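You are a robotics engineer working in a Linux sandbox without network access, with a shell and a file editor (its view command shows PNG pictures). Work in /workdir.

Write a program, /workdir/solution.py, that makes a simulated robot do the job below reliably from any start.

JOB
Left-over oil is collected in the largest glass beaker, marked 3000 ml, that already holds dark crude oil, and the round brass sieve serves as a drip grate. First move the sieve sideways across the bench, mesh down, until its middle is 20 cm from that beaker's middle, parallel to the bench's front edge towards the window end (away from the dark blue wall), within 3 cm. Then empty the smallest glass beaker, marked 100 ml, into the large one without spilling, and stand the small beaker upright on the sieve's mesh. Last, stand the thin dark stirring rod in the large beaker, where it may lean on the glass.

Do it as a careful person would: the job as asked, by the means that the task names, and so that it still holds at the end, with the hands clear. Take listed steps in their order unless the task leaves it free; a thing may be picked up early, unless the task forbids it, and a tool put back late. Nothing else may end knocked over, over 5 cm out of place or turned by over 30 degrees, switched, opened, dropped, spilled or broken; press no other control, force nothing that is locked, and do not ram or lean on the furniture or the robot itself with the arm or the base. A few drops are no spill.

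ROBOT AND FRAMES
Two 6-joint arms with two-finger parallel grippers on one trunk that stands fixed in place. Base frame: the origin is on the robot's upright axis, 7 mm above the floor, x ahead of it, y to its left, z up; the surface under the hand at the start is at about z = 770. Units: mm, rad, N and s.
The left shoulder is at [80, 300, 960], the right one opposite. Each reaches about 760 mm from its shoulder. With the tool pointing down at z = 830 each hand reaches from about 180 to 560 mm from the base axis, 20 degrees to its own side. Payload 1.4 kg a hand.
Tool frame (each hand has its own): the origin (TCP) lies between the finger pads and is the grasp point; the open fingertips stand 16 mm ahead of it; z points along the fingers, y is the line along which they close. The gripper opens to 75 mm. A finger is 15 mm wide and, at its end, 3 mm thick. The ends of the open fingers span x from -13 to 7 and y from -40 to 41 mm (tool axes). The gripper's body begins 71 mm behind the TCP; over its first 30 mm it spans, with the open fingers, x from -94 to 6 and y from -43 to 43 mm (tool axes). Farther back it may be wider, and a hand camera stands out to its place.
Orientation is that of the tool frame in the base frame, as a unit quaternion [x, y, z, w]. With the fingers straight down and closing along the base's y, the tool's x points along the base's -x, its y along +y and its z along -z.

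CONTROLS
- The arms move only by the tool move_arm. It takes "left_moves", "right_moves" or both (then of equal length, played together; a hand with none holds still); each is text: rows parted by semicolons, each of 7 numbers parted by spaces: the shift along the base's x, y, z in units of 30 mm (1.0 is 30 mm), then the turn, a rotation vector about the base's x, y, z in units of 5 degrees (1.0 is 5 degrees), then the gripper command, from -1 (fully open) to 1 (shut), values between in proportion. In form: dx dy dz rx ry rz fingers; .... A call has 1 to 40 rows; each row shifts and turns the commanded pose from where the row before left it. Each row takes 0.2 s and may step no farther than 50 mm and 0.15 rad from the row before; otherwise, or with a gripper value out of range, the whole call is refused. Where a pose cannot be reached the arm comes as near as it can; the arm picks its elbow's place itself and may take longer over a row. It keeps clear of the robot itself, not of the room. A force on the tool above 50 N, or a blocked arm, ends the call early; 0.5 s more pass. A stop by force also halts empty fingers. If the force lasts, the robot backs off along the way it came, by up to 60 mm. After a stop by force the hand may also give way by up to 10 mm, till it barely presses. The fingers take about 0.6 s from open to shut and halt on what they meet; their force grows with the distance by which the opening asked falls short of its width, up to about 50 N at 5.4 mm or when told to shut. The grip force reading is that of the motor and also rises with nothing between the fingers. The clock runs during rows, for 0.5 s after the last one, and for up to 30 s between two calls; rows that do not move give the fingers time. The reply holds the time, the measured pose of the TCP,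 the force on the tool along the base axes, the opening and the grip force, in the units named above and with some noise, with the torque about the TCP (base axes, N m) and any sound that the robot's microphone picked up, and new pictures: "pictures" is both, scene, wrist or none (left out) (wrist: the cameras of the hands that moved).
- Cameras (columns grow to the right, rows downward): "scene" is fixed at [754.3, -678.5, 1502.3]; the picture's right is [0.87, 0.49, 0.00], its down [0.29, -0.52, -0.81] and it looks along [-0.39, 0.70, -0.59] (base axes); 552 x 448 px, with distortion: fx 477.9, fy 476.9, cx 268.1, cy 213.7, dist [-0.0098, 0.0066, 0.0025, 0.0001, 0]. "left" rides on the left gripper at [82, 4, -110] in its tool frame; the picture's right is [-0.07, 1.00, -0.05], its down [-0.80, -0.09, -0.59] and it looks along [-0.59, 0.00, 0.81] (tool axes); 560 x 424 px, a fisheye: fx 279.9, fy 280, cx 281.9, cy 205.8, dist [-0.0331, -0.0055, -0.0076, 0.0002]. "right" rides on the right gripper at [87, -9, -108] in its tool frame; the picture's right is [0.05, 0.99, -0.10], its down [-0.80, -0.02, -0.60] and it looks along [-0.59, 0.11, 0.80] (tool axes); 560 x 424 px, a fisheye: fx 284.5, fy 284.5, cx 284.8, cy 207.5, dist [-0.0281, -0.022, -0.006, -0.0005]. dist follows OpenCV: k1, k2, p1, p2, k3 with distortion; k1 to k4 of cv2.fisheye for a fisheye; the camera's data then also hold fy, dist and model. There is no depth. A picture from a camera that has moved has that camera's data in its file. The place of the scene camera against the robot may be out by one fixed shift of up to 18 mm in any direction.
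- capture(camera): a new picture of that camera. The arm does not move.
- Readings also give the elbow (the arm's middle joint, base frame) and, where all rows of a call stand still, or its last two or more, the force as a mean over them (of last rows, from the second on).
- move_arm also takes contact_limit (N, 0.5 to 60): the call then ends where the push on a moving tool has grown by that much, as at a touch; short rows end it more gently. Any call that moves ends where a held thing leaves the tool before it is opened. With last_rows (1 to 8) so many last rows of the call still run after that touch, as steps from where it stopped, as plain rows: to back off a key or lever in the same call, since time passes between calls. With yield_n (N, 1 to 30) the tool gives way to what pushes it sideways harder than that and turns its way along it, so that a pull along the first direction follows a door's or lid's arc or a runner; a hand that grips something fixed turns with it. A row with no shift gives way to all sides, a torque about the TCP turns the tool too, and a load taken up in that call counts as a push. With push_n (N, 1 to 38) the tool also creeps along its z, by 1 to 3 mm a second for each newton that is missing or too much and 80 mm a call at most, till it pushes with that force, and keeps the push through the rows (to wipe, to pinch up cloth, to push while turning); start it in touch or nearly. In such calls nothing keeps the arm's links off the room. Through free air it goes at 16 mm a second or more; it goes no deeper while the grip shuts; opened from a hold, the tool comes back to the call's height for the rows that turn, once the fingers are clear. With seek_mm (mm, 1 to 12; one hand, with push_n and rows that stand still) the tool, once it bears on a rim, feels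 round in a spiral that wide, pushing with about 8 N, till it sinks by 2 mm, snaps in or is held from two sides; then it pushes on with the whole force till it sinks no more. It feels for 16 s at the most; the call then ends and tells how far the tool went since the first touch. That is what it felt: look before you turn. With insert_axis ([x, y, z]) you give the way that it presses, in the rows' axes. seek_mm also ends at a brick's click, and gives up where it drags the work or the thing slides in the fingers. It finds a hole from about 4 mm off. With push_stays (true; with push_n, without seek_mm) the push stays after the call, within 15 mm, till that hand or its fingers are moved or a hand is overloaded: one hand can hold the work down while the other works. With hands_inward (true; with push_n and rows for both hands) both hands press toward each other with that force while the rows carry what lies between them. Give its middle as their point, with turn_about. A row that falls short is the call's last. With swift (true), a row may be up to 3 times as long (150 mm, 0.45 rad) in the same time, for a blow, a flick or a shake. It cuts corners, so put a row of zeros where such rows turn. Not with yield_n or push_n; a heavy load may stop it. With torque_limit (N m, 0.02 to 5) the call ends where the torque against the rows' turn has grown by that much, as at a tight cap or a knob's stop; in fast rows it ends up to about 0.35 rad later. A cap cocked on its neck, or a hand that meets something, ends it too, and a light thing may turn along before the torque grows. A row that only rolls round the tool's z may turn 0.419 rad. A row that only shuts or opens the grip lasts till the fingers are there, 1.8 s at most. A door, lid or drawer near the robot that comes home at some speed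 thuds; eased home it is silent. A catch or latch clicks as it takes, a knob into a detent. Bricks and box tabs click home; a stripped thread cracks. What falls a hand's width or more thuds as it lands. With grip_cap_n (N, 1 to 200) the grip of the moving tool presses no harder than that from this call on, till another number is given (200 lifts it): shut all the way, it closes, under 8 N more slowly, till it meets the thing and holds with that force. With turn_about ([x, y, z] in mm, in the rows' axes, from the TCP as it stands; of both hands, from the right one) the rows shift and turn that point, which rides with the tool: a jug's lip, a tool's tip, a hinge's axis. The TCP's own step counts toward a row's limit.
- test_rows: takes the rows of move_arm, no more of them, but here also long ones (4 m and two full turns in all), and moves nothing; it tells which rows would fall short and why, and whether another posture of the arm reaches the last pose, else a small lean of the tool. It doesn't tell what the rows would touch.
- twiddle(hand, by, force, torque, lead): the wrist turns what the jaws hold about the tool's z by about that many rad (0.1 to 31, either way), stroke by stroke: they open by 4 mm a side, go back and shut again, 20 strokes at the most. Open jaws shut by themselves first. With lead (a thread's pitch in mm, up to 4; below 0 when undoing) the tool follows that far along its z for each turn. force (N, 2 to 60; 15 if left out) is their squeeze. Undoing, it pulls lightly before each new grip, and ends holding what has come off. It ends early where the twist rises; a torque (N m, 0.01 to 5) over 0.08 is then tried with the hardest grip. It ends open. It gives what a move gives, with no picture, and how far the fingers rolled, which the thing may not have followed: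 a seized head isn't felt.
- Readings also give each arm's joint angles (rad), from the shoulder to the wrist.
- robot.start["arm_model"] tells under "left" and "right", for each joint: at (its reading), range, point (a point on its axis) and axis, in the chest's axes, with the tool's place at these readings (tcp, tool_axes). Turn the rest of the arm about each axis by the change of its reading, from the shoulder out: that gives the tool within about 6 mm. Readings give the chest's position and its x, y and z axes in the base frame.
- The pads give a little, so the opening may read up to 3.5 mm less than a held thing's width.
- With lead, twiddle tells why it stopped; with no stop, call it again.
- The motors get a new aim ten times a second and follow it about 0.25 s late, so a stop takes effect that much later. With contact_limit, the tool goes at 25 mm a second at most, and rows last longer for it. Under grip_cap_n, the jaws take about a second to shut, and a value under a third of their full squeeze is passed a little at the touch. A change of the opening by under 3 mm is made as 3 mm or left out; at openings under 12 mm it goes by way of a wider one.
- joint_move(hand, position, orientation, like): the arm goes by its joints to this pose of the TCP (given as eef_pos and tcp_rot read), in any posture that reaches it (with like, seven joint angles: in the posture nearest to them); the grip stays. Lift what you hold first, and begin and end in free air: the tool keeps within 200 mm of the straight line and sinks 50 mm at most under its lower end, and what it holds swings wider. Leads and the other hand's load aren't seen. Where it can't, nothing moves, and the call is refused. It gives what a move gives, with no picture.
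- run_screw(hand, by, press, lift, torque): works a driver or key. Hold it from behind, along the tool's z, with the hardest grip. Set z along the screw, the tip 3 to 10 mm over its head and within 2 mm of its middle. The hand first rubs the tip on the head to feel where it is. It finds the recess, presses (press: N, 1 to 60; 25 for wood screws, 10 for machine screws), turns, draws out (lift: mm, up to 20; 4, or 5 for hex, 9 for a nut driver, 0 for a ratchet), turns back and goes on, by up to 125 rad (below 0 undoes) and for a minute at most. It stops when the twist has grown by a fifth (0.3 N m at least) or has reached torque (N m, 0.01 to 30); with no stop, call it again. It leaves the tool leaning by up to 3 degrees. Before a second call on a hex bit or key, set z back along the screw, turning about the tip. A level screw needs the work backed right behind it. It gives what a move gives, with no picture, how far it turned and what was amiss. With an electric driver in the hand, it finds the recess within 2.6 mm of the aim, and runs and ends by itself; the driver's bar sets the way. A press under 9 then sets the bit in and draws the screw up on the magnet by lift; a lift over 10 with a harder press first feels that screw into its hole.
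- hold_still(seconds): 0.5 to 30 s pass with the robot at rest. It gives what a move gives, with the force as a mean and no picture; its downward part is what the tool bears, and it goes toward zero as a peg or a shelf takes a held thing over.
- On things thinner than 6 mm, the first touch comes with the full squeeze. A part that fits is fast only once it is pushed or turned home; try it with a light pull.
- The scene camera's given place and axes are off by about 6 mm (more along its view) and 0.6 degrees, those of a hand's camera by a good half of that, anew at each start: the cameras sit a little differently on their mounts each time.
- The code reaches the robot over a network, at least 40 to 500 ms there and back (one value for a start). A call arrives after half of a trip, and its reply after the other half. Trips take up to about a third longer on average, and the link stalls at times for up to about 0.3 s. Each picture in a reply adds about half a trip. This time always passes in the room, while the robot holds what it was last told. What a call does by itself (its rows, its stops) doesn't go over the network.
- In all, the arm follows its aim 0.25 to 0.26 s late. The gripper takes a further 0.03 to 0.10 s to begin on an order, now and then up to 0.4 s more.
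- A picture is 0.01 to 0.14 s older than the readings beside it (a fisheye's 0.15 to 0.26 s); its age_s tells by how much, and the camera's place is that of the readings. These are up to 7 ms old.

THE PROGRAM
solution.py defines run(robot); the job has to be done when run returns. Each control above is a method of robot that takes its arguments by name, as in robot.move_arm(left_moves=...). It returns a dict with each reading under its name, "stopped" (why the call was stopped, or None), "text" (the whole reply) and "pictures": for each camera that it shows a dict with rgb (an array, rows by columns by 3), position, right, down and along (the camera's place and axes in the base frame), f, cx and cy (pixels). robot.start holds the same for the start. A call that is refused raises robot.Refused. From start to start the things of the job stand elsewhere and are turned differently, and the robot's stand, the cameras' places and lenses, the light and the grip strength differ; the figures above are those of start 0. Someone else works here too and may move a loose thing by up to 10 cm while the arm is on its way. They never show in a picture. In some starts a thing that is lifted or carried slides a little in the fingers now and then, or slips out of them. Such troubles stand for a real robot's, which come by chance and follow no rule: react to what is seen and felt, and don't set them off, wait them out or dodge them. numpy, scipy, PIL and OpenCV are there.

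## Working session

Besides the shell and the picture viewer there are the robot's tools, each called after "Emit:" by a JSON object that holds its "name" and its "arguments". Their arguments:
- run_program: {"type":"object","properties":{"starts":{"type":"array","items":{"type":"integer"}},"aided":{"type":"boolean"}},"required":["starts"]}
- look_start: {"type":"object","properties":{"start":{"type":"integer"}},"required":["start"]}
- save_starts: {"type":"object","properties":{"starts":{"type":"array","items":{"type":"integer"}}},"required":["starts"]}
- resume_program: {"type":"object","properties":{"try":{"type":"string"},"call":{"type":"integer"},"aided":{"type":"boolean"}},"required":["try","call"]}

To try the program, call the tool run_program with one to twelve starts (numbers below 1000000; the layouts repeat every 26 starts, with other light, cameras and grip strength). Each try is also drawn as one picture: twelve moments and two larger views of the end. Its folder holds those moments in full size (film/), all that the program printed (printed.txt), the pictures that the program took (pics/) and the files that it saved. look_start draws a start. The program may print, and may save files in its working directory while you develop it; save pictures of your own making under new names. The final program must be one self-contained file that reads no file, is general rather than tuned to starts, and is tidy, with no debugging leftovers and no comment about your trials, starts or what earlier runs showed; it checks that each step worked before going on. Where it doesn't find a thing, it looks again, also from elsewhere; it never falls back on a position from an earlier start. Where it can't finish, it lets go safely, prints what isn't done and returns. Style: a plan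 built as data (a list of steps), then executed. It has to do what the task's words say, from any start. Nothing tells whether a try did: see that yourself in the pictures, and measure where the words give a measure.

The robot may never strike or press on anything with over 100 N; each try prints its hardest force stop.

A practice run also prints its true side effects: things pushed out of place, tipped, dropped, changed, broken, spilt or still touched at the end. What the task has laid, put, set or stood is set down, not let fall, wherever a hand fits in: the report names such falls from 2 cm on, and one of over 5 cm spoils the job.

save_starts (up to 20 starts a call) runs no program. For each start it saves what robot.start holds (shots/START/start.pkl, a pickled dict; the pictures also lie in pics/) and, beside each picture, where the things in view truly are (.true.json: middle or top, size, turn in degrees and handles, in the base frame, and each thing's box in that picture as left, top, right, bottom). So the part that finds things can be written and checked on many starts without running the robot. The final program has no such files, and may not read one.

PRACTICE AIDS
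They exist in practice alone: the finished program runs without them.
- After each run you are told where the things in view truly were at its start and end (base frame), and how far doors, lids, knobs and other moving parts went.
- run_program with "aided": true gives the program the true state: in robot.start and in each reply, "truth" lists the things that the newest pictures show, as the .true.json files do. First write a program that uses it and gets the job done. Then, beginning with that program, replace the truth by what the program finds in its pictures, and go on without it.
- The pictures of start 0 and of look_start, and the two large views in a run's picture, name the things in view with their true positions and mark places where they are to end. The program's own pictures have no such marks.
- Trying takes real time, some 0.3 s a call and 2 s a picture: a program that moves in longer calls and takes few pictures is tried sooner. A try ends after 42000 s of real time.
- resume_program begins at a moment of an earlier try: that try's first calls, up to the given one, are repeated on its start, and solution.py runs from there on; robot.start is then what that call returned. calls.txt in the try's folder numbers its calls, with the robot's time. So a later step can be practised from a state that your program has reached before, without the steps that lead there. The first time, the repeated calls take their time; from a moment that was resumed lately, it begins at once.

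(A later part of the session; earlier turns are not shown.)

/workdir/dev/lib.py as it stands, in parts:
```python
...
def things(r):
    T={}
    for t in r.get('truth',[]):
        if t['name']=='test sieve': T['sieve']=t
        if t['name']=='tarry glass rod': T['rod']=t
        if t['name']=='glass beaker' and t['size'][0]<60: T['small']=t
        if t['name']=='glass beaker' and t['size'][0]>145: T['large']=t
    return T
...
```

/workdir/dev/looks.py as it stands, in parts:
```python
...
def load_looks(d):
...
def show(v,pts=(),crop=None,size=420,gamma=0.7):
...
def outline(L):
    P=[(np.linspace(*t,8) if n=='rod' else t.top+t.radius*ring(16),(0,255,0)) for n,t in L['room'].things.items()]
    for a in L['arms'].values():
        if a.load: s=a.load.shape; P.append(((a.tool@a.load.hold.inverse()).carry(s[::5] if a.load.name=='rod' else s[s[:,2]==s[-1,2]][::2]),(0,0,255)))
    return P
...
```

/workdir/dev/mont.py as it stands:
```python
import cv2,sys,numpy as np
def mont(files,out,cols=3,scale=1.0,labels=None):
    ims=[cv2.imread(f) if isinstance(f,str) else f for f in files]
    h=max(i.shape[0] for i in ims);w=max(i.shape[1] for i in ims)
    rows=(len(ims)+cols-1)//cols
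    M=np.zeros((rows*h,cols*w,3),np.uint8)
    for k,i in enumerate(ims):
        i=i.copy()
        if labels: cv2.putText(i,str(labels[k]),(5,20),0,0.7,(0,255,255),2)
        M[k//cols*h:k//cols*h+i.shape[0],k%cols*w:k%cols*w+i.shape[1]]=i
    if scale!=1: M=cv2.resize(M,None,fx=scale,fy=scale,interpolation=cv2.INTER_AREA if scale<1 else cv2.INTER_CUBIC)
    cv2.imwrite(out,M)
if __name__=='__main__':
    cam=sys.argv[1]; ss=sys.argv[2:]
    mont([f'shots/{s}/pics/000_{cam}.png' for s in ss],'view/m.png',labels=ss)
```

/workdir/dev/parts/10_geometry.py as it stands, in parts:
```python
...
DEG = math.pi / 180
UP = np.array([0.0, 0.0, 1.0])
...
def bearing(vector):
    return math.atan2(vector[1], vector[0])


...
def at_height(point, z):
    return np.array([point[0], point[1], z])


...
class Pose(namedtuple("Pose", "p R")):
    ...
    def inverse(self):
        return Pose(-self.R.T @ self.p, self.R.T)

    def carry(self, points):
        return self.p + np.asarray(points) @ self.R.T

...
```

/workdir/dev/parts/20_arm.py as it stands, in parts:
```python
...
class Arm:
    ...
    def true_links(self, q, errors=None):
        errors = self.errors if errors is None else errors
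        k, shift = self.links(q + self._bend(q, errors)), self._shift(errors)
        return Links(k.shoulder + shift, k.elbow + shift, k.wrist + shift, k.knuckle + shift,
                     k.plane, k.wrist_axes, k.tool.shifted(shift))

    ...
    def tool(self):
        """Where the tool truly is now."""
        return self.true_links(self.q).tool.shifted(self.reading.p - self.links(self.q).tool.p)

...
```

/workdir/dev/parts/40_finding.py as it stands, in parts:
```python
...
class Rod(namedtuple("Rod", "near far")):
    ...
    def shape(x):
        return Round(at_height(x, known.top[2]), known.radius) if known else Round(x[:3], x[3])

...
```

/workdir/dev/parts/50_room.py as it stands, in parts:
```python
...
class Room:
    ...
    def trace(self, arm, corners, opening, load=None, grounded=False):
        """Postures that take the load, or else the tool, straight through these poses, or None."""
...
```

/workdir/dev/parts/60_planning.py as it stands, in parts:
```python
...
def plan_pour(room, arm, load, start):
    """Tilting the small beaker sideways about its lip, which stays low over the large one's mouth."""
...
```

Emit:
{"name": "run_program", "arguments": {"starts": [28,29,30,31,32,34,37,38,41,42,49,51], "aided": true}}

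```text
start 28: the program ran to its end; ended at 218 s after 114 calls; force stops 0; side effects: none; picture: runs/011_start28/film.png
truly, at the start (base frame, mm): test sieve middle [393.0, -71.0, 847.0], turned -95.0 degrees; long bench filter stretch top [490.0, 142.0, 824.0], turned -97.0 degrees; glass beaker middle [464.0, -330.0, 861.0], turned 112.0 degrees; glass beaker middle [544.0, -177.0, 929.0], turned -37.0 degrees; tarry glass rod middle [339.0, -250.0, 827.0], turned -97.0 degrees; wash bottle middle [374.0, -504.0, 930.0], turned 124.0 degrees; sample bottle middle [667.0, -321.0, 878.0], turned 154.0 degrees; big oil bottle middle [482.0, -688.0, 1020.0], turned -93.0 degrees; glass beaker middle [827.0, 191.0, 914.0], turned -127.0 degrees
truly, at the end (base frame, mm): test sieve middle [570.0, 22.0, 847.0], turned -73.0 degrees; long bench filter stretch top [490.0, 142.0, 824.0], turned -97.0 degrees; glass beaker middle [573.0, 21.0, 865.0], turned 148.0 degrees; glass beaker middle [544.0, -177.0, 929.0], turned -37.0 degrees; tarry glass rod middle [339.0, -250.0, 827.0], turned -97.0 degrees; wash bottle middle [374.0, -504.0, 930.0], turned 124.0 degrees; big oil bottle middle [482.0, -688.0, 1020.0], turned -93.0 degrees; hose stand first clamp screw middle [239.0, 749.0, 878.0], turned to -0.0 degrees (shut 0.0, open 360.0)
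truly, parts that move: separating funnel stopcock turns from 0 (shut) to 90 (open) degrees: 0 at the start, 0 to 0 on the way, 0 at the end; hose stand first clamp screw turns from 0 (shut) to 360 (open) degrees: -0 at the start, -0 to -0 on the way, -0 at the end; corner filter stand ring screw turns from 0 (shut) to 360 (open) degrees: 0 at the start, 0 to 0 on the way, 0 at the end
Trouble while trying to stand the rod in the large beaker: no hand can get hold of the rod.
Trouble while trying to stand the rod in the large beaker: no hand can get hold of the rod.
Trouble while trying to stand the rod in the large beaker: no hand can get hold of the rod.
Trouble while trying to stand the rod in the large beaker: no hand can get hold of the rod.
Not done: stand the rod in the large beaker.

start 29: the program ran to its end; ended at 343 s after 190 calls; force stops 0; side effects: none; picture: runs/011_start29/film.png
truly, at the start (base frame, mm): test sieve middle [433.0, -21.0, 812.0], turned -85.0 degrees; long bench filter stretch top [489.0, 190.0, 790.0], turned -85.0 degrees; glass beaker middle [565.0, -262.0, 825.0], turned 47.0 degrees; glass beaker middle [603.0, -100.0, 891.0], turned -25.0 degrees; tarry glass rod middle [426.0, -209.0, 793.0], turned -85.0 degrees; chemical jar middle [720.0, -357.0, 851.0], turned 33.0 degrees; glass beaker middle [798.0, 303.0, 877.0], turned -115.0 degrees; middle filter stand middle [815.0, 304.0, 1115.0], turned -85.0 degrees; glass beaker middle [768.0, 517.0, 899.0], turned -65.0 degrees; big oil bottle middle [643.0, -615.0, 979.0], turned -88.0 degrees; separating funnel stopcock middle [736.0, 514.0, 1069.0], turned to 0.0 degrees (shut 0.0, open 90.0)
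truly, at the end (base frame, mm): test sieve middle [591.0, 98.0, 812.0], turned -63.0 degrees; long bench filter stretch top [489.0, 190.0, 790.0], turned -85.0 degrees; glass beaker middle [595.0, 96.0, 829.0], turned 79.0 degrees; glass beaker middle [603.0, -100.0, 891.0], turned -25.0 degrees; tarry glass rod middle [426.0, -209.0, 793.0], turned -85.0 degrees
truly, parts that move: separating funnel stopcock turns from 0 (shut) to 90 (open) degrees: 0 at the start, 0 to 0 on the way, 0 at the end; corner filter stand ring screw turns from 0 (shut) to 360 (open) degrees: 0 at the start, 0 to 0 on the way, 0 at the end; steel cabinet first door turns from 0 (shut) to 86 (open) degrees: 0 at the start, 0 to 0 on the way, 0 at the end
Trouble while trying to stand the rod in the large beaker: the fingers have missed the rod.
Trouble while trying to stand the rod in the large beaker: the fingers have missed the rod.
Trouble while trying to stand the rod in the large beaker: the fingers have missed the rod.
Trouble while trying to stand the rod in the large beaker: the fingers have missed the rod.
Not done: stand the rod in the large beaker.

start 30: the program ran to its end; ended at 273 s after 154 calls; force stops 0; side effects: none; picture: runs/011_start30/film.png
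truly, at the start (base frame, mm): test sieve middle [426.0, -79.0, 848.0], turned -91.0 degrees; long bench filter stretch top [509.0, 147.0, 825.0], turned -92.0 degrees; glass beaker middle [513.0, -326.0, 862.0], turned -71.0 degrees; glass beaker middle [593.0, -168.0, 930.0], turned -32.0 degrees; tarry glass rod middle [394.0, -260.0, 828.0], turned -92.0 degrees; reagent bottle middle [483.0, 529.0, 920.0], turned -99.0 degrees
truly, at the end (base frame, mm): test sieve middle [612.0, 27.0, 848.0], turned -42.0 degrees; long bench filter stretch top [509.0, 147.0, 825.0], turned -92.0 degrees; glass beaker middle [615.0, 28.0, 866.0], turned -42.0 degrees; glass beaker middle [593.0, -168.0, 930.0], turned -32.0 degrees; tarry glass rod middle [394.0, -260.0, 828.0], turned -92.0 degrees; reagent bottle middle [483.0, 529.0, 920.0], turned -99.0 degrees
truly, parts that move: separating funnel stopcock turns from 0 (shut) to 90 (open) degrees: 0 at the start, 0 to 0 on the way, 0 at the end; hose stand first clamp screw turns from 0 (shut) to 360 (open) degrees: -0 at the start, -0 to -0 on the way, -0 at the end; corner filter stand ring screw turns from 0 (shut) to 360 (open) degrees: 0 at the start, 0 to 0 on the way, 0 at the end
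Trouble while trying to stand the rod in the large beaker: no hand can get hold of the rod.
Trouble while trying to stand the rod in the large beaker: no hand can get hold of the rod.
Trouble while trying to stand the rod in the large beaker: no hand can get hold of the rod.
Trouble while trying to stand the rod in the large beaker: no hand can get hold of the rod.
Not done: stand the rod in the large beaker.

start 31: the program ran to its end; ended at 308 s after 171 calls; force stops 0; side effects: none; picture: runs/011_start31/film.png
truly, at the start (base frame, mm): test sieve middle [388.0, -19.0, 829.0], turned -80.0 degrees; long bench filter stretch top [438.0, 204.0, 806.0], turned -85.0 degrees; glass beaker middle [507.0, -267.0, 843.0], turned 26.0 degrees; glass beaker middle [558.0, -95.0, 910.0], turned -25.0 degrees; tarry glass rod middle [374.0, -210.0, 810.0], turned -85.0 degrees; reagent bottle middle [595.0, -431.0, 899.0], turned 162.0 degrees; wash bottle middle [369.0, 544.0, 912.0], turned 78.0 degrees; reagent bottle cap middle [595.0, -431.0, 986.0], turned 162.0 degrees; glass beaker middle [757.0, 323.0, 896.0], turned -115.0 degrees; middle filter stand middle [775.0, 325.0, 1143.0], turned -85.0 degrees; glass beaker middle [725.0, 544.0, 919.0], turned -65.0 degrees; big oil bottle middle [593.0, -629.0, 1002.0], turned -79.0 degrees; separating funnel stopcock middle [692.0, 541.0, 1096.0], turned to 0.0 degrees (shut 0.0, open 90.0)
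truly, at the end (base frame, mm): test sieve middle [551.0, 104.0, 829.0], turned -50.0 degrees; long bench filter stretch top [438.0, 204.0, 806.0], turned -85.0 degrees; glass beaker middle [555.0, 104.0, 847.0], turned 61.0 degrees; glass beaker middle [558.0, -95.0, 910.0], turned -25.0 degrees; tarry glass rod middle [558.0, -96.0, 883.0], turned -80.0 degrees; wash bottle middle [369.0, 544.0, 912.0], turned 78.0 degrees; reagent bottle cap middle [595.0, -431.0, 986.0], turned 162.0 degrees; reagent bottle middle [595.0, -431.0, 899.0], turned 162.0 degrees; separating funnel stopcock middle [692.0, 541.0, 1096.0], turned to 0.0 degrees (shut 0.0, open 90.0)
truly, parts that move: separating funnel stopcock turns from 0 (shut) to 90 (open) degrees: 0 at the start, 0 to 0 on the way, 0 at the end
The job is done.

start 32: the program ran to its end; ended at 294 s after 127 calls; force stops 0; side effects: none; picture: runs/011_start32/film.png
truly, at the start (base frame, mm): test sieve middle [446.0, -32.0, 796.0], turned -92.0 degrees; long bench filter stretch top [526.0, 170.0, 774.0], turned -92.0 degrees; glass beaker middle [524.0, -284.0, 809.0], turned -1.0 degrees; glass beaker middle [605.0, -130.0, 874.0], turned -32.0 degrees; tarry glass rod middle [416.0, -217.0, 777.0], turned -92.0 degrees; big oil bottle middle [582.0, -630.0, 962.0], turned -90.0 degrees
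truly, at the end (base frame, mm): test sieve middle [605.0, 71.0, 796.0], turned -78.0 degrees; long bench filter stretch top [526.0, 170.0, 774.0], turned -92.0 degrees; glass beaker middle [608.0, 70.0, 813.0], turned 32.0 degrees; glass beaker middle [605.0, -130.0, 874.0], turned -32.0 degrees; tarry glass rod middle [604.0, -132.0, 848.0], turned 34.0 degrees
truly, parts that move: separating funnel stopcock turns from 0 (shut) to 90 (open) degrees: 0 at the start, 0 to 0 on the way, 0 at the end; corner filter stand ring screw turns from 0 (shut) to 360 (open) degrees: 0 at the start, 0 to 0 on the way, 0 at the end
The job is done.

start 34: the program ran to its end; ended at 271 s after 139 calls; force stops 0; side effects: none; picture: runs/011_start34/film.png
truly, at the start (base frame, mm): test sieve middle [456.0, -31.0, 802.0], turned -87.0 degrees; long bench filter stretch top [517.0, 177.0, 780.0], turned -87.0 degrees; glass beaker middle [588.0, -263.0, 815.0], turned 106.0 degrees; glass beaker middle [622.0, -114.0, 880.0], turned -27.0 degrees; tarry glass rod middle [443.0, -217.0, 784.0], turned -87.0 degrees; glass beaker middle [826.0, 279.0, 866.0], turned -117.0 degrees; big oil bottle middle [642.0, -623.0, 967.0], turned -83.0 degrees; glass beaker middle [803.0, 492.0, 888.0], turned -67.0 degrees
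truly, at the end (base frame, mm): test sieve middle [604.0, 87.0, 802.0], turned -72.0 degrees; long bench filter stretch top [517.0, 177.0, 780.0], turned -87.0 degrees; glass beaker middle [605.0, 85.0, 819.0], turned 138.0 degrees; glass beaker middle [622.0, -114.0, 880.0], turned -27.0 degrees; tarry glass rod middle [443.0, -217.0, 784.0], turned -87.0 degrees
truly, parts that move: separating funnel stopcock turns from 0 (shut) to 90 (open) degrees: 0 at the start, 0 to 0 on the way, 0 at the end; corner filter stand ring screw turns from 0 (shut) to 360 (open) degrees: 0 at the start, 0 to 0 on the way, 0 at the end
Trouble while trying to stand the rod in the large beaker: no hand can get hold of the rod.
Trouble while trying to stand the rod in the large beaker: no hand can get hold of the rod.
Trouble while trying to stand the rod in the large beaker: no hand can get hold of the rod.
Trouble while trying to stand the rod in the large beaker: no hand can get hold of the rod.
Not done: stand the rod in the large beaker.

start 37: the program ran to its end; ended at 269 s after 121 calls; force stops 0; side effects: none; picture: runs/011_start37/film.png
truly, at the start (base frame, mm): test sieve middle [415.0, 9.0, 849.0], turned -92.0 degrees; long bench filter stretch top [483.0, 224.0, 826.0], turned -91.0 degrees; glass beaker middle [518.0, -252.0, 863.0], turned -78.0 degrees; glass beaker middle [570.0, -88.0, 931.0], turned -31.0 degrees; tarry glass rod middle [372.0, -182.0, 829.0], turned -91.0 degrees; sample bottle middle [702.0, -269.0, 880.0], turned -58.0 degrees; big oil bottle middle [543.0, -613.0, 1022.0], turned -87.0 degrees; glass beaker middle [815.0, 307.0, 916.0], turned -121.0 degrees; middle filter stand middle [833.0, 307.0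, 1165.0], turned -91.0 degrees
truly, at the end (base frame, mm): test sieve middle [568.0, 115.0, 849.0], turned -78.0 degrees; long bench filter stretch top [483.0, 224.0, 826.0], turned -91.0 degrees; glass beaker middle [567.0, 117.0, 867.0], turned -45.0 degrees; glass beaker middle [570.0, -88.0, 931.0], turned -31.0 degrees; tarry glass rod middle [570.0, -88.0, 903.0], turned 58.0 degrees; big oil bottle middle [543.0, -613.0, 1022.0], turned -87.0 degrees
The job is done.

start 38: the program ran to its end; ended at 260 s after 156 calls; force stops 0; side effects: none; picture: runs/011_start38/film.png
truly, at the start (base frame, mm): test sieve middle [385.0, -73.0, 795.0], turned -95.0 degrees; long bench filter stretch top [476.0, 124.0, 773.0], turned -95.0 degrees; glass beaker middle [452.0, -324.0, 808.0], turned 154.0 degrees; glass beaker middle [538.0, -179.0, 873.0], turned -35.0 degrees; tarry glass rod middle [345.0, -255.0, 776.0], turned -95.0 degrees; sample bottle middle [568.0, 473.0, 824.0], turned 116.0 degrees; sample bottle middle [691.0, -362.0, 824.0], turned -56.0 degrees; glass beaker middle [797.0, 181.0, 859.0], turned -125.0 degrees; glass beaker middle [805.0, 394.0, 881.0], turned -75.0 degrees; big oil bottle middle [481.0, -690.0, 960.0], turned -92.0 degrees; separating funnel stopcock middle [773.0, 397.0, 1050.0], turned to 0.0 degrees (shut 0.0, open 90.0); middle filter stand middle [814.0, 179.0, 1096.0], turned -95.0 degrees
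truly, at the end (base frame, mm): test sieve middle [385.0, -73.0, 795.0], turned -95.0 degrees; long bench filter stretch top [476.0, 124.0, 773.0], turned -95.0 degrees; glass beaker middle [452.0, -324.0, 808.0], turned 154.0 degrees; glass beaker middle [538.0, -179.0, 873.0], turned -35.0 degrees; tarry glass rod middle [345.0, -255.0, 776.0], turned -95.0 degrees; hose stand first clamp screw middle [219.0, 696.0, 824.0], turned to -0.0 degrees (shut 0.0, open 360.0)
truly, parts that move: separating funnel stopcock turns from 0 (shut) to 90 (open) degrees: 0 at the start, 0 to 0 on the way, 0 at the end; hose stand first clamp screw turns from 0 (shut) to 360 (open) degrees: -0 at the start, -0 to -0 on the way, -0 at the end
Trouble while trying to move the sieve to 20 cm beside the large beaker: the things don't stay in their places.
Trouble while trying to move the sieve to 20 cm beside the large beaker: the things don't stay in their places.
Trouble while trying to move the sieve to 20 cm beside the large beaker: the things don't stay in their places.
Trouble while trying to move the sieve to 20 cm beside the large beaker: the things don't stay in their places.
Not done: move the sieve to 20 cm beside the large beaker; empty the small beaker into the large one; stand the small beaker on the sieve's mesh; stand the rod in the large beaker.

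start 41: the program ran to its end; ended at 486 s after 263 calls; force stops 0; side effects: spilled 5 ml or g; something was spilt; picture: runs/011_start41/film.png
truly, at the start (base frame, mm): test sieve middle [552.0, -5.0, 804.0], turned -94.0 degrees; long bench filter stretch top [639.0, 195.0, 782.0], turned -94.0 degrees; glass beaker middle [624.0, -255.0, 817.0], turned -40.0 degrees; glass beaker middle [708.0, -108.0, 882.0], turned -34.0 degrees; tarry glass rod middle [517.0, -189.0, 785.0], turned -94.0 degrees; foam tray middle [648.0, -474.0, 586.0], turned -88.0 degrees; big oil bottle middle [656.0, -607.0, 970.0], turned -99.0 degrees
truly, at the end (base frame, mm): test sieve middle [721.0, 89.0, 804.0], turned -78.0 degrees; long bench filter stretch top [639.0, 195.0, 782.0], turned -94.0 degrees; glass beaker middle [718.0, 79.0, 821.0], turned 4.0 degrees; glass beaker middle [708.0, -108.0, 882.0], turned -34.0 degrees; tarry glass rod middle [708.0, -108.0, 856.0], turned 49.0 degrees
truly, parts that move: separating funnel stopcock turns from 0 (shut) to 90 (open) degrees: 0 at the start, 0 to 0 on the way, 0 at the end; corner filter stand ring screw turns from 0 (shut) to 360 (open) degrees: 0 at the start, 0 to 0 on the way, 0 at the end
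Trouble while trying to stand the rod in the large beaker: the fingers have missed the rod.
The job is done.

start 42: the program ran to its end; ended at 326 s after 139 calls; force stops 0; side effects: none; picture: runs/011_start42/film.png
truly, at the start (base frame, mm): test sieve middle [503.0, -22.0, 809.0], turned -95.0 degrees; long bench filter stretch top [595.0, 175.0, 787.0], turned -95.0 degrees; glass beaker middle [596.0, -283.0, 822.0], turned 93.0 degrees; glass beaker middle [655.0, -129.0, 887.0], turned -35.0 degrees; tarry glass rod middle [462.0, -204.0, 790.0], turned -95.0 degrees; big oil bottle middle [592.0, -624.0, 974.0], turned -93.0 degrees
truly, at the end (base frame, mm): test sieve middle [684.0, 66.0, 809.0], turned -77.0 degrees; long bench filter stretch top [595.0, 175.0, 787.0], turned -95.0 degrees; glass beaker middle [668.0, 45.0, 826.0], turned 124.0 degrees; glass beaker middle [655.0, -129.0, 887.0], turned -35.0 degrees; tarry glass rod middle [657.0, -123.0, 863.0], turned 1.0 degrees
truly, parts that move: separating funnel stopcock turns from 0 (shut) to 90 (open) degrees: 0 at the start, 0 to 0 on the way, 0 at the end; corner filter stand ring screw turns from 0 (shut) to 360 (open) degrees: 0 at the start, 0 to 0 on the way, 0 at the end
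The job is done.

start 49: the program ran to its end; ended at 336 s after 167 calls; force stops 0; side effects: none; picture: runs/011_start49/film.png
truly, at the start (base frame, mm): test sieve middle [388.0, -44.0, 797.0], turned -89.0 degrees; long bench filter stretch top [459.0, 161.0, 775.0], turned -89.0 degrees; glass beaker middle [507.0, -289.0, 810.0], turned -165.0 degrees; glass beaker middle [550.0, -134.0, 875.0], turned -29.0 degrees; tarry glass rod middle [366.0, -229.0, 778.0], turned -89.0 degrees; sample bottle middle [389.0, 512.0, 826.0], turned 180.0 degrees; glass beaker middle [772.0, 250.0, 861.0], turned -119.0 degrees; glass beaker middle [759.0, 464.0, 883.0], turned -69.0 degrees; separating funnel stopcock middle [727.0, 463.0, 1052.0], turned to 0.0 degrees (shut 0.0, open 90.0); big oil bottle middle [558.0, -643.0, 962.0], turned -95.0 degrees; middle filter stand middle [790.0, 250.0, 1098.0], turned -89.0 degrees
truly, at the end (base frame, mm): test sieve middle [549.0, 66.0, 797.0], turned -83.0 degrees; long bench filter stretch top [459.0, 161.0, 775.0], turned -89.0 degrees; glass beaker middle [549.0, 65.0, 814.0], turned -130.0 degrees; glass beaker middle [550.0, -134.0, 875.0], turned -29.0 degrees; tarry glass rod middle [550.0, -134.0, 848.0], turned -64.0 degrees; sample bottle middle [389.0, 512.0, 826.0], turned 180.0 degrees
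truly, parts that move: separating funnel stopcock turns from 0 (shut) to 90 (open) degrees: 0 at the start, 0 to 0 on the way, 0 at the end; corner filter stand ring screw turns from 0 (shut) to 360 (open) degrees: 0 at the start, 0 to 0 on the way, 0 at the end
The job is done.

start 51: the program ran to its end; ended at 239 s after 116 calls; force stops 0; side effects: small beaker tipped; spilled 44 ml or g; something was spilt; picture: runs/011_start51/film.png
truly, at the start (base frame, mm): test sieve middle [551.0, -7.0, 806.0], turned -94.0 degrees; long bench filter stretch top [639.0, 191.0, 784.0], turned -94.0 degrees; glass beaker middle [615.0, -256.0, 819.0], turned 108.0 degrees; glass beaker middle [704.0, -111.0, 884.0], turned -34.0 degrees; tarry glass rod middle [514.0, -190.0, 787.0], turned -94.0 degrees; chemical jar middle [640.0, -461.0, 845.0], turned 94.0 degrees; foam tray middle [638.0, -474.0, 607.0], turned -88.0 degrees; big oil bottle middle [649.0, -621.0, 971.0], turned -97.0 degrees
truly, at the end (base frame, mm): test sieve middle [722.0, 87.0, 806.0], turned -63.0 degrees; long bench filter stretch top [639.0, 191.0, 784.0], turned -94.0 degrees; glass beaker middle [686.0, -274.0, 809.0], turned 76.0 degrees; glass beaker middle [704.0, -111.0, 884.0], turned -34.0 degrees; tarry glass rod middle [514.0, -190.0, 787.0], turned -94.0 degrees
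Trouble while trying to empty the small beaker into the large one: a move was stopped: stopped in row 7 (right hand): the held thing left the tool; the commanded pose is now the measured one.
Trouble while trying to empty the small beaker into the large one: the fingers have missed the small beaker.
Trouble while trying to empty the small beaker into the large one: the fingers have missed the small beaker.
Trouble while trying to empty the small beaker into the large one: the fingers have missed the small beaker.
Not done: empty the small beaker into the large one; stand the small beaker on the sieve's mesh; stand the rod in the large beaker.
```

```bash
cd /workdir; grep -v "play" runs/011_start51/trace.txt | awk -F/ '$1>=50 && $1<=85' | cut -c1-170; echo; grep -v "play" runs/011_start41/trace.txt | awk -F/ '$1>=56 && $1<=92' | cut -c1-170
```

```text
50/106 . l 27 [ 274.9 399.7 1160.5] e [-1.2 -0.8 -0.3] w 0.0 F [ 2 -1 3]
54/107 LOOK sieve False sieve 0.54 [-2 -1] large 0.56 [-0 -1] small 0.73 [-1 -0] rod 0.59 [-1 -1]
55/118 . r 26 [ 553.2 -263.2 872.9] e [ 0.6 -0.6 -0.7] w 75.2 F [ 4 1 -1]
59/119 LOOK small False sieve 0.42 [-2 -0] large 0.61 [-0 -1] small 0.56 [-1 -0] rod 0.61 [-1 -2]
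60/124 . r 4 [ 553. -263.1 872.8] e [ 1.3 -0.7 -0.5] w 75.2 F [ 4 0 -1]
61/127 . r 14 [ 611. -258.4 829.6] e [-0.6 -0.4 1.1] w 75.2 F [-8 0 2]
62/129 . r 3 [ 611.9 -257.7 830.6] e [0.3 0.3 2.1] w 48.8 F [-4 1 1]
63/131 . r 8 [ 604.2 -258.6 844.7] e [ -7.4 -0.6 -13.7] w 48.4 F [ 0 1 -3] T [10. -0. 12.] 3
63/131 TOOK small right pitch 35 hold [-4.1 0. 45.1] w 48.4
66/136 . r 19 [ 629.3 -238.6 933. ] e [ 33. -50.4 -124.2] w 0.0 F [ 0 -1 -1] T [ 74. -43. 115.] 90
66/136 STOP stopped in row 7 (right hand): the held thing left the tool; the commanded pose is now the measured one []
66/136 RECOVER
67/137 . r 3 [ 629.2 -239.6 932.6] e [ 0.1 -0.5 0.2] w 74.8 F [1 1 1]
68/140 . r 14 [ 590. -244.6 990.8] e [-2.4 -0.5 -7. ] w 74.8 F [ 2 0 -1]
69/145 . r 19 [ 275.3 -400.3 1161.3] e [-0.8 0.2 0.5] w 0.0 F [1 2 2]
73/146 LOOK small False sieve 0.53 [-2 -1] large 0.57 [-0 -1] small 0.20 [-46 -26] rod 0.59 [-2 -1]
74/154 . r 22 [ 570.8 -245.9 875.2] e [ 0.9 -0.8 1.9] w 74.4 F [-1 0 3]
78/155 LOOK small False sieve 0.42 [-1 -0] large 0.60 [-0 -1] small 0.18 [-101 211] rod 0.63 [-1 -1]
79/162 . r 14 [ 628.9 -239.1 829.5] e [-0.6 -0.4 1.4] w 74.4 F [-5 0 1]
80/165 . r 3 [ 630.3 -238.3 830.5] e [0.8 0.4 2.4] w 0.0 F [-5 0 1]
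80/165 RECOVER
81/166 . r 3 [ 630.3 -238.3 830.5] e [0.8 0.4 2.4] w 75.2 F [-3 0 0]
82/170 . r 15 [ 592.3 -242.3 892.9] e [-1.4 0.1 -3.2] w 75.2 F [ 5 1 -1]
83/176 . r 23 [ 273.9 -400.5 1160.2] e [-2.2 0. -0.6] w 0.0 F [2 3 1]

57/118 LOOK small False sieve 0.45 [-0 -1] large 0.67 [-0 -1] small 0.59 [-1 -0] rod 0.68 [ 1 -2]
58/122 . r 4 [ 558.4 -260.7 881.6] e [ 0.3 -0.5 -1.4] w 75.2 F [ 4 0 -1]
59/126 . r 14 [ 618.8 -254.6 840.5] e [0.9 0.7 2.5] w 75.2 F [ 0 0 -1]
60/127 . r 1 [ 619.3 -255.3 840.3] e [1.4 0. 2.3] w 75.2 F [-2 0 1]
61/128 . r 1 [ 619.3 -255.3 840.2] e [1.4 0. 2.2] w 75.2 F [-2 0 1]
62/128 . r 1 [ 619.6 -254.8 840.5] e [1.7 0.5 2.5] w 75.2 F [-1 -1 2]
63/130 . r 3 [ 619.3 -255.1 840. ] e [1.4 0.2 2. ] w 49.6 F [0 0 2]
64/132 . r 8 [ 612.3 -255.4 855.4] e [ -5.6 -0.1 -12.6] w 49.6 F [ 0 0 -3] T [11. -2. 12.] 2
64/132 TOOK small right pitch 35 hold [-4.1 0. 45.3] w 49.6
67/139 . r 20 [ 595.3 -184.4 1062.2] e [-1.5 -1.2 -5.5] w 49.6 F [ 1 0 -3] T [11. -2. 12.] 1
71/140 LOOK large False sieve 0.58 [-1 -1] large 0.56 [-1 -1] rod 0.59 [-0 -1] INHAND small [ 0. -1. -5.] tilt 1 vs 1
72/144 . r 4 [ 594.2 -181.4 1069. ] e [-2.3 0.1 0.8] w 49.6 F [ 0 0 -1] T [10. -2. 13.] 1
73/150 . r 30 [ 679.9 -164.1 1054.6] e [ 1.3 0.6 -3. ] w 49.6 F [7 0 2] T [12. 1. 14.] 24
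74/157 . r 30 [ 680.2 -164. 1048.9] e [-0.2 -0. -0.2] w 49.6 F [ 6 2 -1] T [10. 1. 13.] 65
75/164 . r 30 [ 665.4 -155.1 1088.8] e [-3.9 -1.3 15.8] w 49.2 F [ 0 -1 2] T [11. -0. 12.] 105
77/174 . r 23 [ 680.8 -165.9 1063.2] e [-0.7 0.4 2.6] w 49.2 F [4 2 2] T [ 8. 2. 13.] 46
78/179 . r 23 [ 598.6 -182.2 1065.3] e [ 2.1 -0.7 -2.9] w 49.2 F [9 2 4] T [10. 2. 13.] 1
79/185 . r 27 [513.7 -12.8 906.3] e [ 0.7 -0.3 2.9] w 49.2 F [-3 -2 2] T [11. -2. 12.] 1
83/186 LOOK None False sieve 0.45 [-1 0] large 0.56 [-1 -1] rod 0.56 [ 0 -1] INHAND small [-0. -2. -5.] tilt 1 vs 0
84/189 . r 4 [513.2 -12.1 905.7] e [ 0.4 -0.1 2.1] w 49.2 F [0 0 2] T [11. -2. 12.] 1
85/192 . r 12 [519.9 -7. 845. ] e [-1.8 -0.6 -0.7] w 49.2 F [-2 -2 1] T [11. -3. 11.] 1
86/193 . r 1 [520.8 -7. 842.4] e [-0.9 -0.6 -0.2] w 49.2 F [-1 -2 1] T [12. -3. 11.] 1
87/194 . r 1 [521.8 -6.3 842.2] e [0.2 0.2 2.7] w 49.2 F [-1 0 2] T [11. -3. 11.] 1
88/195 . r 1 [523.4 -5. 842.1] e [1.8 1.5 5.6] w 49.2 F [0 0 2] T [11. -3. 11.] 1
89/196 . r 1 [523.4 -5. 843.1] e [-0.1 -0.3 1. ] w 49.2 F [-1 0 -1] T [12. -3. 12.] 1
89/196 touch [530.9 -6.1 4.5]
90/197 . r 3 [524.1 -5.6 842.9] e [ 0.6 -0.9 0.8] w 75.2 F [-1 0 0]
91/201 . r 15 [473.5 -39.8 895.8] e [ 0.2 -2.2 -2. ] w 75.2 F [ 3 2 -1]
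92/206 . r 25 [ 275.5 -400.1 1161.6] e [-0.9 0.4 0.8] w 0.0 F [ 1 2 -2]
```

```bash
cd /workdir/dev && sed -n 64,68p ../runs/011_start51/calls.txt | cut -c1-300; ls ../runs/011_start51/film ../runs/011_start41/film; cat > t3.py <<'E'
from looks import *
ims=[];lab=[]
for d,n in (('011_start51',65),('011_start41',66)):
    L=[l for l in load_looks(d) if l['n']==n][0]; v=L['views'][0]
    ims.append(show(v,outline(L),(L['arms']['right'].tool.p,80),420)); lab.append(d)
L=[l for l in load_looks('011_start51') if l['n']==73][0]
ims.append(show(L['views'][0],outline(L),(np.array([650,-250,790.]),150),420)); lab.append('51 after')
L=[l for l in load_looks('011_start41') if l['n']>=93][0]
for v in L['views']: ims.append(show(v,(),(np.array([700,-110,860.]),190),420)); lab.append('41 after')
mont(ims,'/workdir/view/m.png',3,1,lab)
E
python3 t3.py
```

```text
64 132.4 s hold_still
65 132.4 s capture
66 135.6 s move_arm
67 136.8 s move_arm
68 140.1 s move_arm
../runs/011_start41/film:
00_0s.png
01_62s.png
02_77s.png
03_117s.png
04_150s.png
05_186s.png
06_236s.png
07_286s.png
08_359s.png
09_426s.png
10_455s.png
11_486s.png

../runs/011_start51/film:
00_0s.png
01_20s.png
02_61s.png
03_77s.png
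04_100s.png
05_118s.png
06_136s.png
07_154s.png
08_176s.png
09_197s.png
10_217s.png
11_239s.png
```

View /workdir/view/m.png

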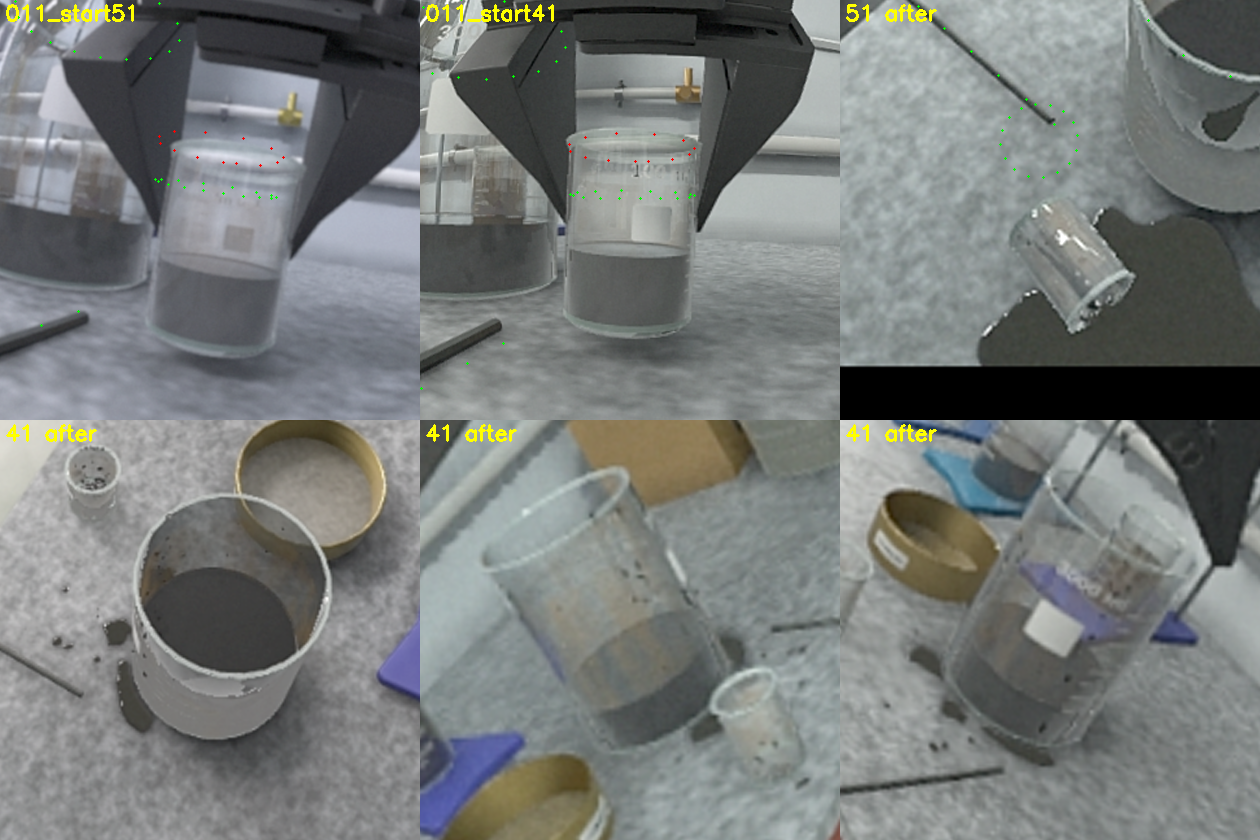

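```bash
cd /workdir/dev && export OMP_NUM_THREADS=1 OPENBLAS_NUM_THREADS=1 && cat > t1.py <<'E'
from looks import *
for d in sys.argv[1:]:
    LL=load_looks(d); c=[l for l in LL if len(l['views'])==3 and any(a.load and a.load.name=='small' for a in l['arms'].values())]
    if not c: continue
    L=c[0]; room=L['room']; arm=[a for a in L['arms'].values() if a.load][0]; load=arm.load
    w=plan_pour(room,arm,load,None).way; print(d,len(w),'pitch',round(math.asin(-load.hold.R[2,2])/DEG))
    for q in [w[int(k)] for k in np.linspace(0,len(w)-1,9 if d.endswith('41') else 2)[1:]]:
        P=arm.true_links(q).tool@load.hold.inverse(); rim=load.shape[load.shape[:,2]==load.shape[-1,2]]; W=P.carry(rim); k=W[:,2].argmin()
        print('  tilt',round(math.acos(P.R[2,2])/DEG),'lip',(W[k]-room.things['large'].top).round(),'slant',round(bearing(rim[k])/DEG),(q/DEG).round())
E
python3 t1.py 011_start41 010_start24 010_start7 011_start42 011_start29; cd ..; for s in 28 29 30 31 32 34 37 42 49; do echo -n "$s: "; awk '/TOOK small/{f=1} f&&/ T \[/{sub(/.* w /,""); sub(/F.*T/,""); printf "%s; ",$0; if(++n==7) exit}' runs/011_start$s/trace.txt; echo; done
```

```text
011_start41 39 pitch 35
  tilt 5 lip [-84. -40.  93.] slant 86 [12. 30. 64. 29. -2. -6.]
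  tilt 12 lip [-49. -30.  84.] slant 86 [ 14.  41.  47.  34.   1. -12.]
  tilt 24 lip [-35. -25.  77.] slant 86 [ 15.  45.  42.  34.   6. -22.]
  tilt 39 lip [-35. -25.  71.] slant 86 [ 18.  42.  53.  23.  12. -36.]
  tilt 52 lip [-35. -25.  59.] slant 86 [ 19.  38.  65.  10.  17. -49.]
  tilt 71 lip [-35. -26.  37.] slant 86 [ 22.  37.  80. -13.  23. -68.]
  tilt 89 lip [-35. -26.  32.] slant 86 [ 23.  40.  88. -35.  27. -88.]
  tilt 104 lip [-35. -26.  50.] slant 86 [  24.   42.   90.  -49.   28. -104.]
010_start24 36 pitch 31
  tilt 104 lip [-24. -22.  50.] slant 86 [  20.   43.   86.  -45.   22. -107.]
010_start7 38 pitch 25
  tilt 104 lip [-30. -31.  38.] slant 86 [  31.   46.   83.  -42.   14. -104.]
011_start42 39 pitch 35
  tilt 108 lip [-30.   7.  50.] slant -72 [  9.  30. 105. -44. -20. 109.]
011_start29 36 pitch 35
  tilt 112 lip [-12. -19.  50.] slant 72 [ 35.  51.  54.  20.  78. -86.]
28: 51.5  [ 9. -2. 13.] 0; 51.5  [ 9. -1. 13.] 0; 51.5  [ 8. 0. 14.] 60; 51.5  [ 7. 1. 12.] 112; 51.5  [ 9. 1. 13.] 1; 51.5  [12. -2. 14.] 1; 51.5  [11. -3. 14.] 1; 
29: 49.4  [11. -2. 12.] 1; 49.4  [11. -2. 12.] 1; 49.4  [10. -0. 13.] 44; 49.3  [ 9. 1. 13.] 87; 49.1  [ 8. 1. 11.] 113; 49.1  [ 8. 3. 12.] 67; 49.1  [11. 1. 13.] 1; 
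30: 50.5  [ 9. -2. 12.] 1; 50.5  [ 9. -1. 13.] 1; 50.5  [ 9. -1. 13.] 0; 50.5  [ 9. -0. 13.] 0; 50.5  [10. 2. 14.] 41; 50.4  [ 9. 0. 14.] 82; 50.3  [ 9. -1. 13.] 111; 
31: 52.0  [ 9. -2. 12.] 1; 52.0  [ 9. -2. 13.] 1; 52.0  [ 8. -0. 14.] 42; 51.9  [ 8. 0. 13.] 84; 51.9  [ 6. 1. 13.] 112; 51.9  [ 6. 2. 13.] 65; 51.9  [ 8. 1. 13.] 0; 
32: 48.5  [10. -3. 11.] 1; 48.5  [ 9. -2. 11.] 1; 48.5  [ 8. -0. 12.] 43; 48.1  [ 8. 0. 14.] 86; 48.1  [ 7. 0. 13.] 112; 48.1  [ 7. 2. 11.] 65; 48.1  [ 9. 1. 11.] 1; 
34: 48.9  [ 9. -2. 11.] 1; 48.9  [ 9. -2. 11.] 1; 48.9  [ 9. 0. 12.] 34; 48.9  [ 9. 1. 12.] 70; 48.7  [ 9. 1. 11.] 109; 48.7  [ 7. 1. 11.] 53; 48.6  [ 8. 1. 11.] 0; 
37: 52.2  [ 9. -3. 11.] 1; 52.2  [ 9. -1. 11.] 0; 52.2  [ 8. 0. 12.] 43; 52.1  [ 8. 1. 12.] 84; 52.1  [ 8. 1. 12.] 108; 52.1  [ 6. 3. 11.] 66; 52.0  [ 8. 1. 12.] 1; 
42: 50.2  [12. -2. 13.] 0; 50.2  [11. -2. 13.] 0; 50.2  [12. -0. 14.] 30; 50.1  [12. -2. 14.] 68; 49.9  [12. -1. 13.] 108; 49.9  [ 9. -2. 13.] 50; 49.9  [12. -1. 12.] 1; 
49: 49.7  [10. -2. 10.] 1; 49.7  [10. -2. 10.] 1; 49.7  [11. 1. 12.] 61; 49.6  [ 8. 2. 12.] 112; 49.6  [10. 1. 11.] 1; 49.6  [11. -1. 11.] 1; 49.6  [11. -1. 11.] 1; 
```

```bash
cd /workdir && cat > dev/slides.py <<'E'
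import sys,re,glob,numpy as np
for d in sorted(sum((glob.glob('/workdir/runs/'+a) for a in sys.argv[1:]),[])):
    out=[];cur=[];name='?'
    for l in list(open(d+'/trace.txt'))+['x touch']:
        m=re.search(r' w (\S+) F.* T \[(.*)\] (\d+)',l)
        if m: cur.append([float(x) for x in m[2].split()]+[float(m[1])])
        if 'TOOK' in l: name=l.split()[2]
        if (' touch' in l or 'RECOVER' in l) and cur:
            c=np.array(cur); out.append(f"{name} {np.ptp(c,axis=0).round().astype(int)}".replace('  ',' ')); cur=[]
    print(d.split('/')[-1],' | '.join(out))
E
python3 dev/slides.py '011*'; for s in 28 30 34 38; do echo == $s; grep "calib\|ROOM" runs/011_start$s/trace.txt | cut -c1-150; done;  grep "LOOK" runs/011_start38/trace.txt | head -4 | cut -c1-150
```

```text
011_start28 sieve [3 2 3 0] | small [5 4 2 0]
011_start29 sieve [2 1 3 0] | small [8 5 3 0]
011_start30 sieve [ 8 8 12 0] | small [10 4 6 1]
011_start31 sieve [3 1 3 0] | small [6 5 2 0] | rod [1 1 1 0] | rod [4 4 1 0]
011_start32 sieve [2 2 1 0] | small [6 5 4 0] | rod [6 6 5 0]
011_start34 sieve [3 2 2 0] | small [4 3 2 0]
011_start37 sieve [1 1 0 0] | small [5 6 2 0] | rod [2 3 1 0]
011_start38 
011_start41 sieve [2 3 1 0] | small [4 5 3 0] | small [1 4 2 0] | rod [3 2 2 0] | rod [0 2 2 0] | rod [6 6 2 0]
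011_start42 sieve [4 3 7 0] | small [5 4 2 0] | rod [6 4 3 0]
011_start49 sieve [3 1 2 0] | small [3 4 2 0] | rod [2 1 1 0] | rod [3 2 1 0]
011_start51 sieve [4 2 2 1] | small [ 64 43 103 48]
== 28
23/26 calib True 826.4 [824.0, 870.0]
23/26 ROOM sieve 0.69 [ 1 -1] large 0.85 [1 1] small 0.89 [0 1] rod 0.61 [ 1 -1] edge -7.0 over 32 L 206
== 30
23/28 calib True 825.7 [825.0, 871.0]
23/28 ROOM sieve 0.74 [ 0 -1] large 0.80 [-0 -1] small 0.86 [-1 -1] rod 0.67 [-1 -2] edge -1.5 over 36 L 210
== 34
23/27 calib True 781.0 [780.0, 824.0]
23/27 ROOM sieve 0.71 [ 0 -1] large 0.78 [-2 -1] small 0.76 [-2 -1] rod 0.50 [-1 -0] edge 3.0 over 31 L 198
== 38
23/30 calib True 774.6 [773.0, 817.0]
23/30 ROOM sieve 0.75 [ 0 -0] large 0.89 [0 1] small 0.84 [1 1] rod 0.64 [ 1 -1] edge -5.0 over 32 L 196
28/68 LOOK sieve True sieve 0.70 [-0 -0] large 0.76 [-0 1] small 0.73 [1 1] rod 0.56 [ -91 -161]
33/73 LOOK sieve True sieve 0.72 [-0 0] large 0.76 [-0 1] small 0.73 [1 1] rod 0.64 [ -90 -152]
38/79 LOOK sieve True sieve 0.71 [-0 -0] large 0.76 [-0 0] small 0.73 [0 1] rod 0.61 [ -94 -195]
43/85 LOOK sieve True sieve 0.71 [-0 -0] large 0.76 [-0 0] small 0.73 [0 1] rod 0.61 [ -93 -181]
```

```bash
cd /workdir && for s in 28 30 34; do echo == $s; grep "LOOK\|TOOK" runs/011_start$s/trace.txt | sed 's/sieve 0.*rod 0/rod 0/; s/large 0.*rod 0/rod 0/; s/INHAND.*//; s/hold.*//' | tr '\n' ';' | cut -c1-900; done; echo == 29;  grep -v "play" runs/011_start29/trace.txt | awk '/LOOK rod/{f=1} f{print; if(++n==16) exit}' | cut -c1-150
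```

```text
== 28
28/63 LOOK sieve True rod 0.53 [-275 -183];33/68 LOOK sieve False rod 0.58 [-276 -183];37/78 TOOK sieve left pitch 60 ;43/81 LOOK large False rod 0.60 [-277 -182] ;58/109 LOOK sieve False rod 0.59 [-277 -182];63/117 LOOK small False rod 0.58 [-277 -182];67/129 TOOK small right pitch 35 ;74/138 LOOK large False rod 0.58 [-279 -182] ;84/180 LOOK sieve False rod 0.61 [-278 -182] ;98/204 LOOK small False rod 0.61 [-277 -182];102/207 LOOK None False rod 0.61 [-277 -182];106/210 LOOK None False rod 0.60 [-278 -182];110/214 LOOK None False rod 0.61 [-277 -182];114/218 LOOK None False rod 0.61 [-278 -182];
== 30
28/65 LOOK sieve True rod 0.46 [14 -2];33/70 LOOK sieve False rod 0.44 [13 -2];40/84 TOOK sieve left pitch 60 ;47/88 LOOK large True rod 0.41 [-141 148] ;52/93 LOOK large False rod 0.40 [-140 149] ;64/121 LOOK sieve True rod 0.57 [-1 -2];69/130 LOOK small True rod 0.56 [-117 -168];74/135 LOOK small True rod 0.57 [-109 -221];78/139 LOOK small False rod 0.57 [-108 -221];81/150 TOOK small right pitch 35 ;88/159 LOOK large True rod 0.44 [-315 -351] ;93/165 LOOK large True rod 0.49 [-262 -352] ;98/170 LOOK large True rod 0.46 [-202 -354] ;102/174 LOOK large True rod 0.49 [-227 -352] ;107/179 LOOK large False rod 0.48 [-227 -352] ;118/224 LOOK sieve True rod 0.59 [-116 -169] ;123/230 LOOK sieve False rod 0.59 [-116 -167] ;138/255 LOOK small True rod 0.43 [-307 -350];142/259 LOOK None True rod 0.51 [-269 -351];146/264 LOOK None False rod 0.50 [-269 -351];150/268 LOOK None True rod 0.49 [-223 -3
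== 34
28/64 LOOK sieve True rod 0.55 [-134 -83];33/69 LOOK sieve False rod 0.55 [-134 -84];39/81 TOOK sieve left pitch 60 ;45/84 LOOK large False rod 0.40 [-134 -82] ;58/110 LOOK sieve True rod 0.48 [-3 -0];63/119 LOOK small True rod 0.44 [-244 78];68/124 LOOK small True rod 0.45 [-240 90];73/129 LOOK small False rod 0.46 [-240 91];76/139 TOOK small right pitch 35 ;83/148 LOOK large False rod 0.44 [-239 91] ;95/194 LOOK sieve False rod 0.43 [-240 91] ;109/219 LOOK small True rod 0.49 [-2 -0];114/231 LOOK rod True rod 0.48 [ -61 -259];120/246 LOOK rod True rod 0.33 [-261 -355];127/258 LOOK None True rod 0.36 [-223 -352];131/262 LOOK None True rod 0.36 [-261 -354];135/266 LOOK None False rod 0.35 [-256 -354];139/270 LOOK None False rod 0.36 [-260 -354];
== 29
113/223 LOOK rod True sieve 0.49 [ 1 -1] large 0.67 [-1 -0] small 0.76 [-0 -0] rod 0.59 [ -53 -282]
114/233 . l 36 [ 274.1 398.7 1160.6] e [-1.9 -1.6 -0.2] w 0.0 F [ 2 -4 -1]
115/237 . r 17 [ 371.2 -398.8 852.1] e [ 0.2 0.2 -2.8] w 28.0 F [-2 -1 1]
119/238 LOOK rod False sieve 0.57 [ 2 -2] large 0.77 [-0 0] small 0.82 [ 0 -0] rod 0.20 [ -93 -150]
120/243 . r 10 [ 371.5 -397.6 812. ] e [ 0.3 1.3 -0.1] w 28.0 F [0 0 2]
121/244 . r 1 [ 372.1 -397.5 807.9] e [ 1. 1.4 -1.2] w 28.0 F [2 0 0]
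122/244 . r 1 [ 371.1 -397.7 805.6] e [-0. 1.2 -0.5] w 28.0 F [ 0 -1 1]
123/245 . r 1 [ 371.4 -397.5 804.3] e [0.3 1.4 1.2] w 27.9 F [-1 -1 4]
124/246 . r 1 [ 371.4 -397.6 804. ] e [0.4 1.3 3.9] w 27.9 F [-1 0 7]
125/247 . r 1 [ 371.3 -397.7 804.6] e [-0.1 0.5 0.7] w 28.0 F [-1 -1 1]
125/247 touch [ 370.1 -398.1 15.3]
126/248 . r 3 [ 372.6 -398.2 804.5] e [1.2 0. 0.6] w 0.0 F [2 0 1]
126/248 RECOVER
127/250 . r 3 [ 372.5 -398.4 804.4] e [ 1.1 -0.2 0.5] w 20.0 F [ 2 -1 1]
128/254 . r 16 [ 370.3 -386.5 886.6] e [-1.5 0.1 -1. ] w 20.0 F [ 0 -1 -2]
129/258 . r 16 [ 275. -399.6 1160.9] e [-1. 1.1 0.1] w 0.0 F [2 1 0]
```

```bash
cd /workdir/dev && export OMP_NUM_THREADS=1 OPENBLAS_NUM_THREADS=1 && cat > t3.py <<'E'
from looks import *
ims=[];lab=[]
for d,n in (('011_start28',33),('011_start38',33),('011_start30',52)):
    L=[l for l in load_looks(d) if l['n']==n][0]
    e=L['room'].edge; E=at_height(e.offset*e.inward,L['room'].bench)+np.outer(np.arange(-600,600,25),np.cross(UP,e.inward))
    for v in L['views']: ims.append(cv2.resize(show(v,[(np.linspace(*L['room'].things['rod'],30),(0,0,255)),(E,(0,255,0))]),(440,340))); lab.append(d[-2:])
mont(ims,'/workdir/view/m.png',3,1,lab)
E
python3 t3.py
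```

```text
(no output)
```

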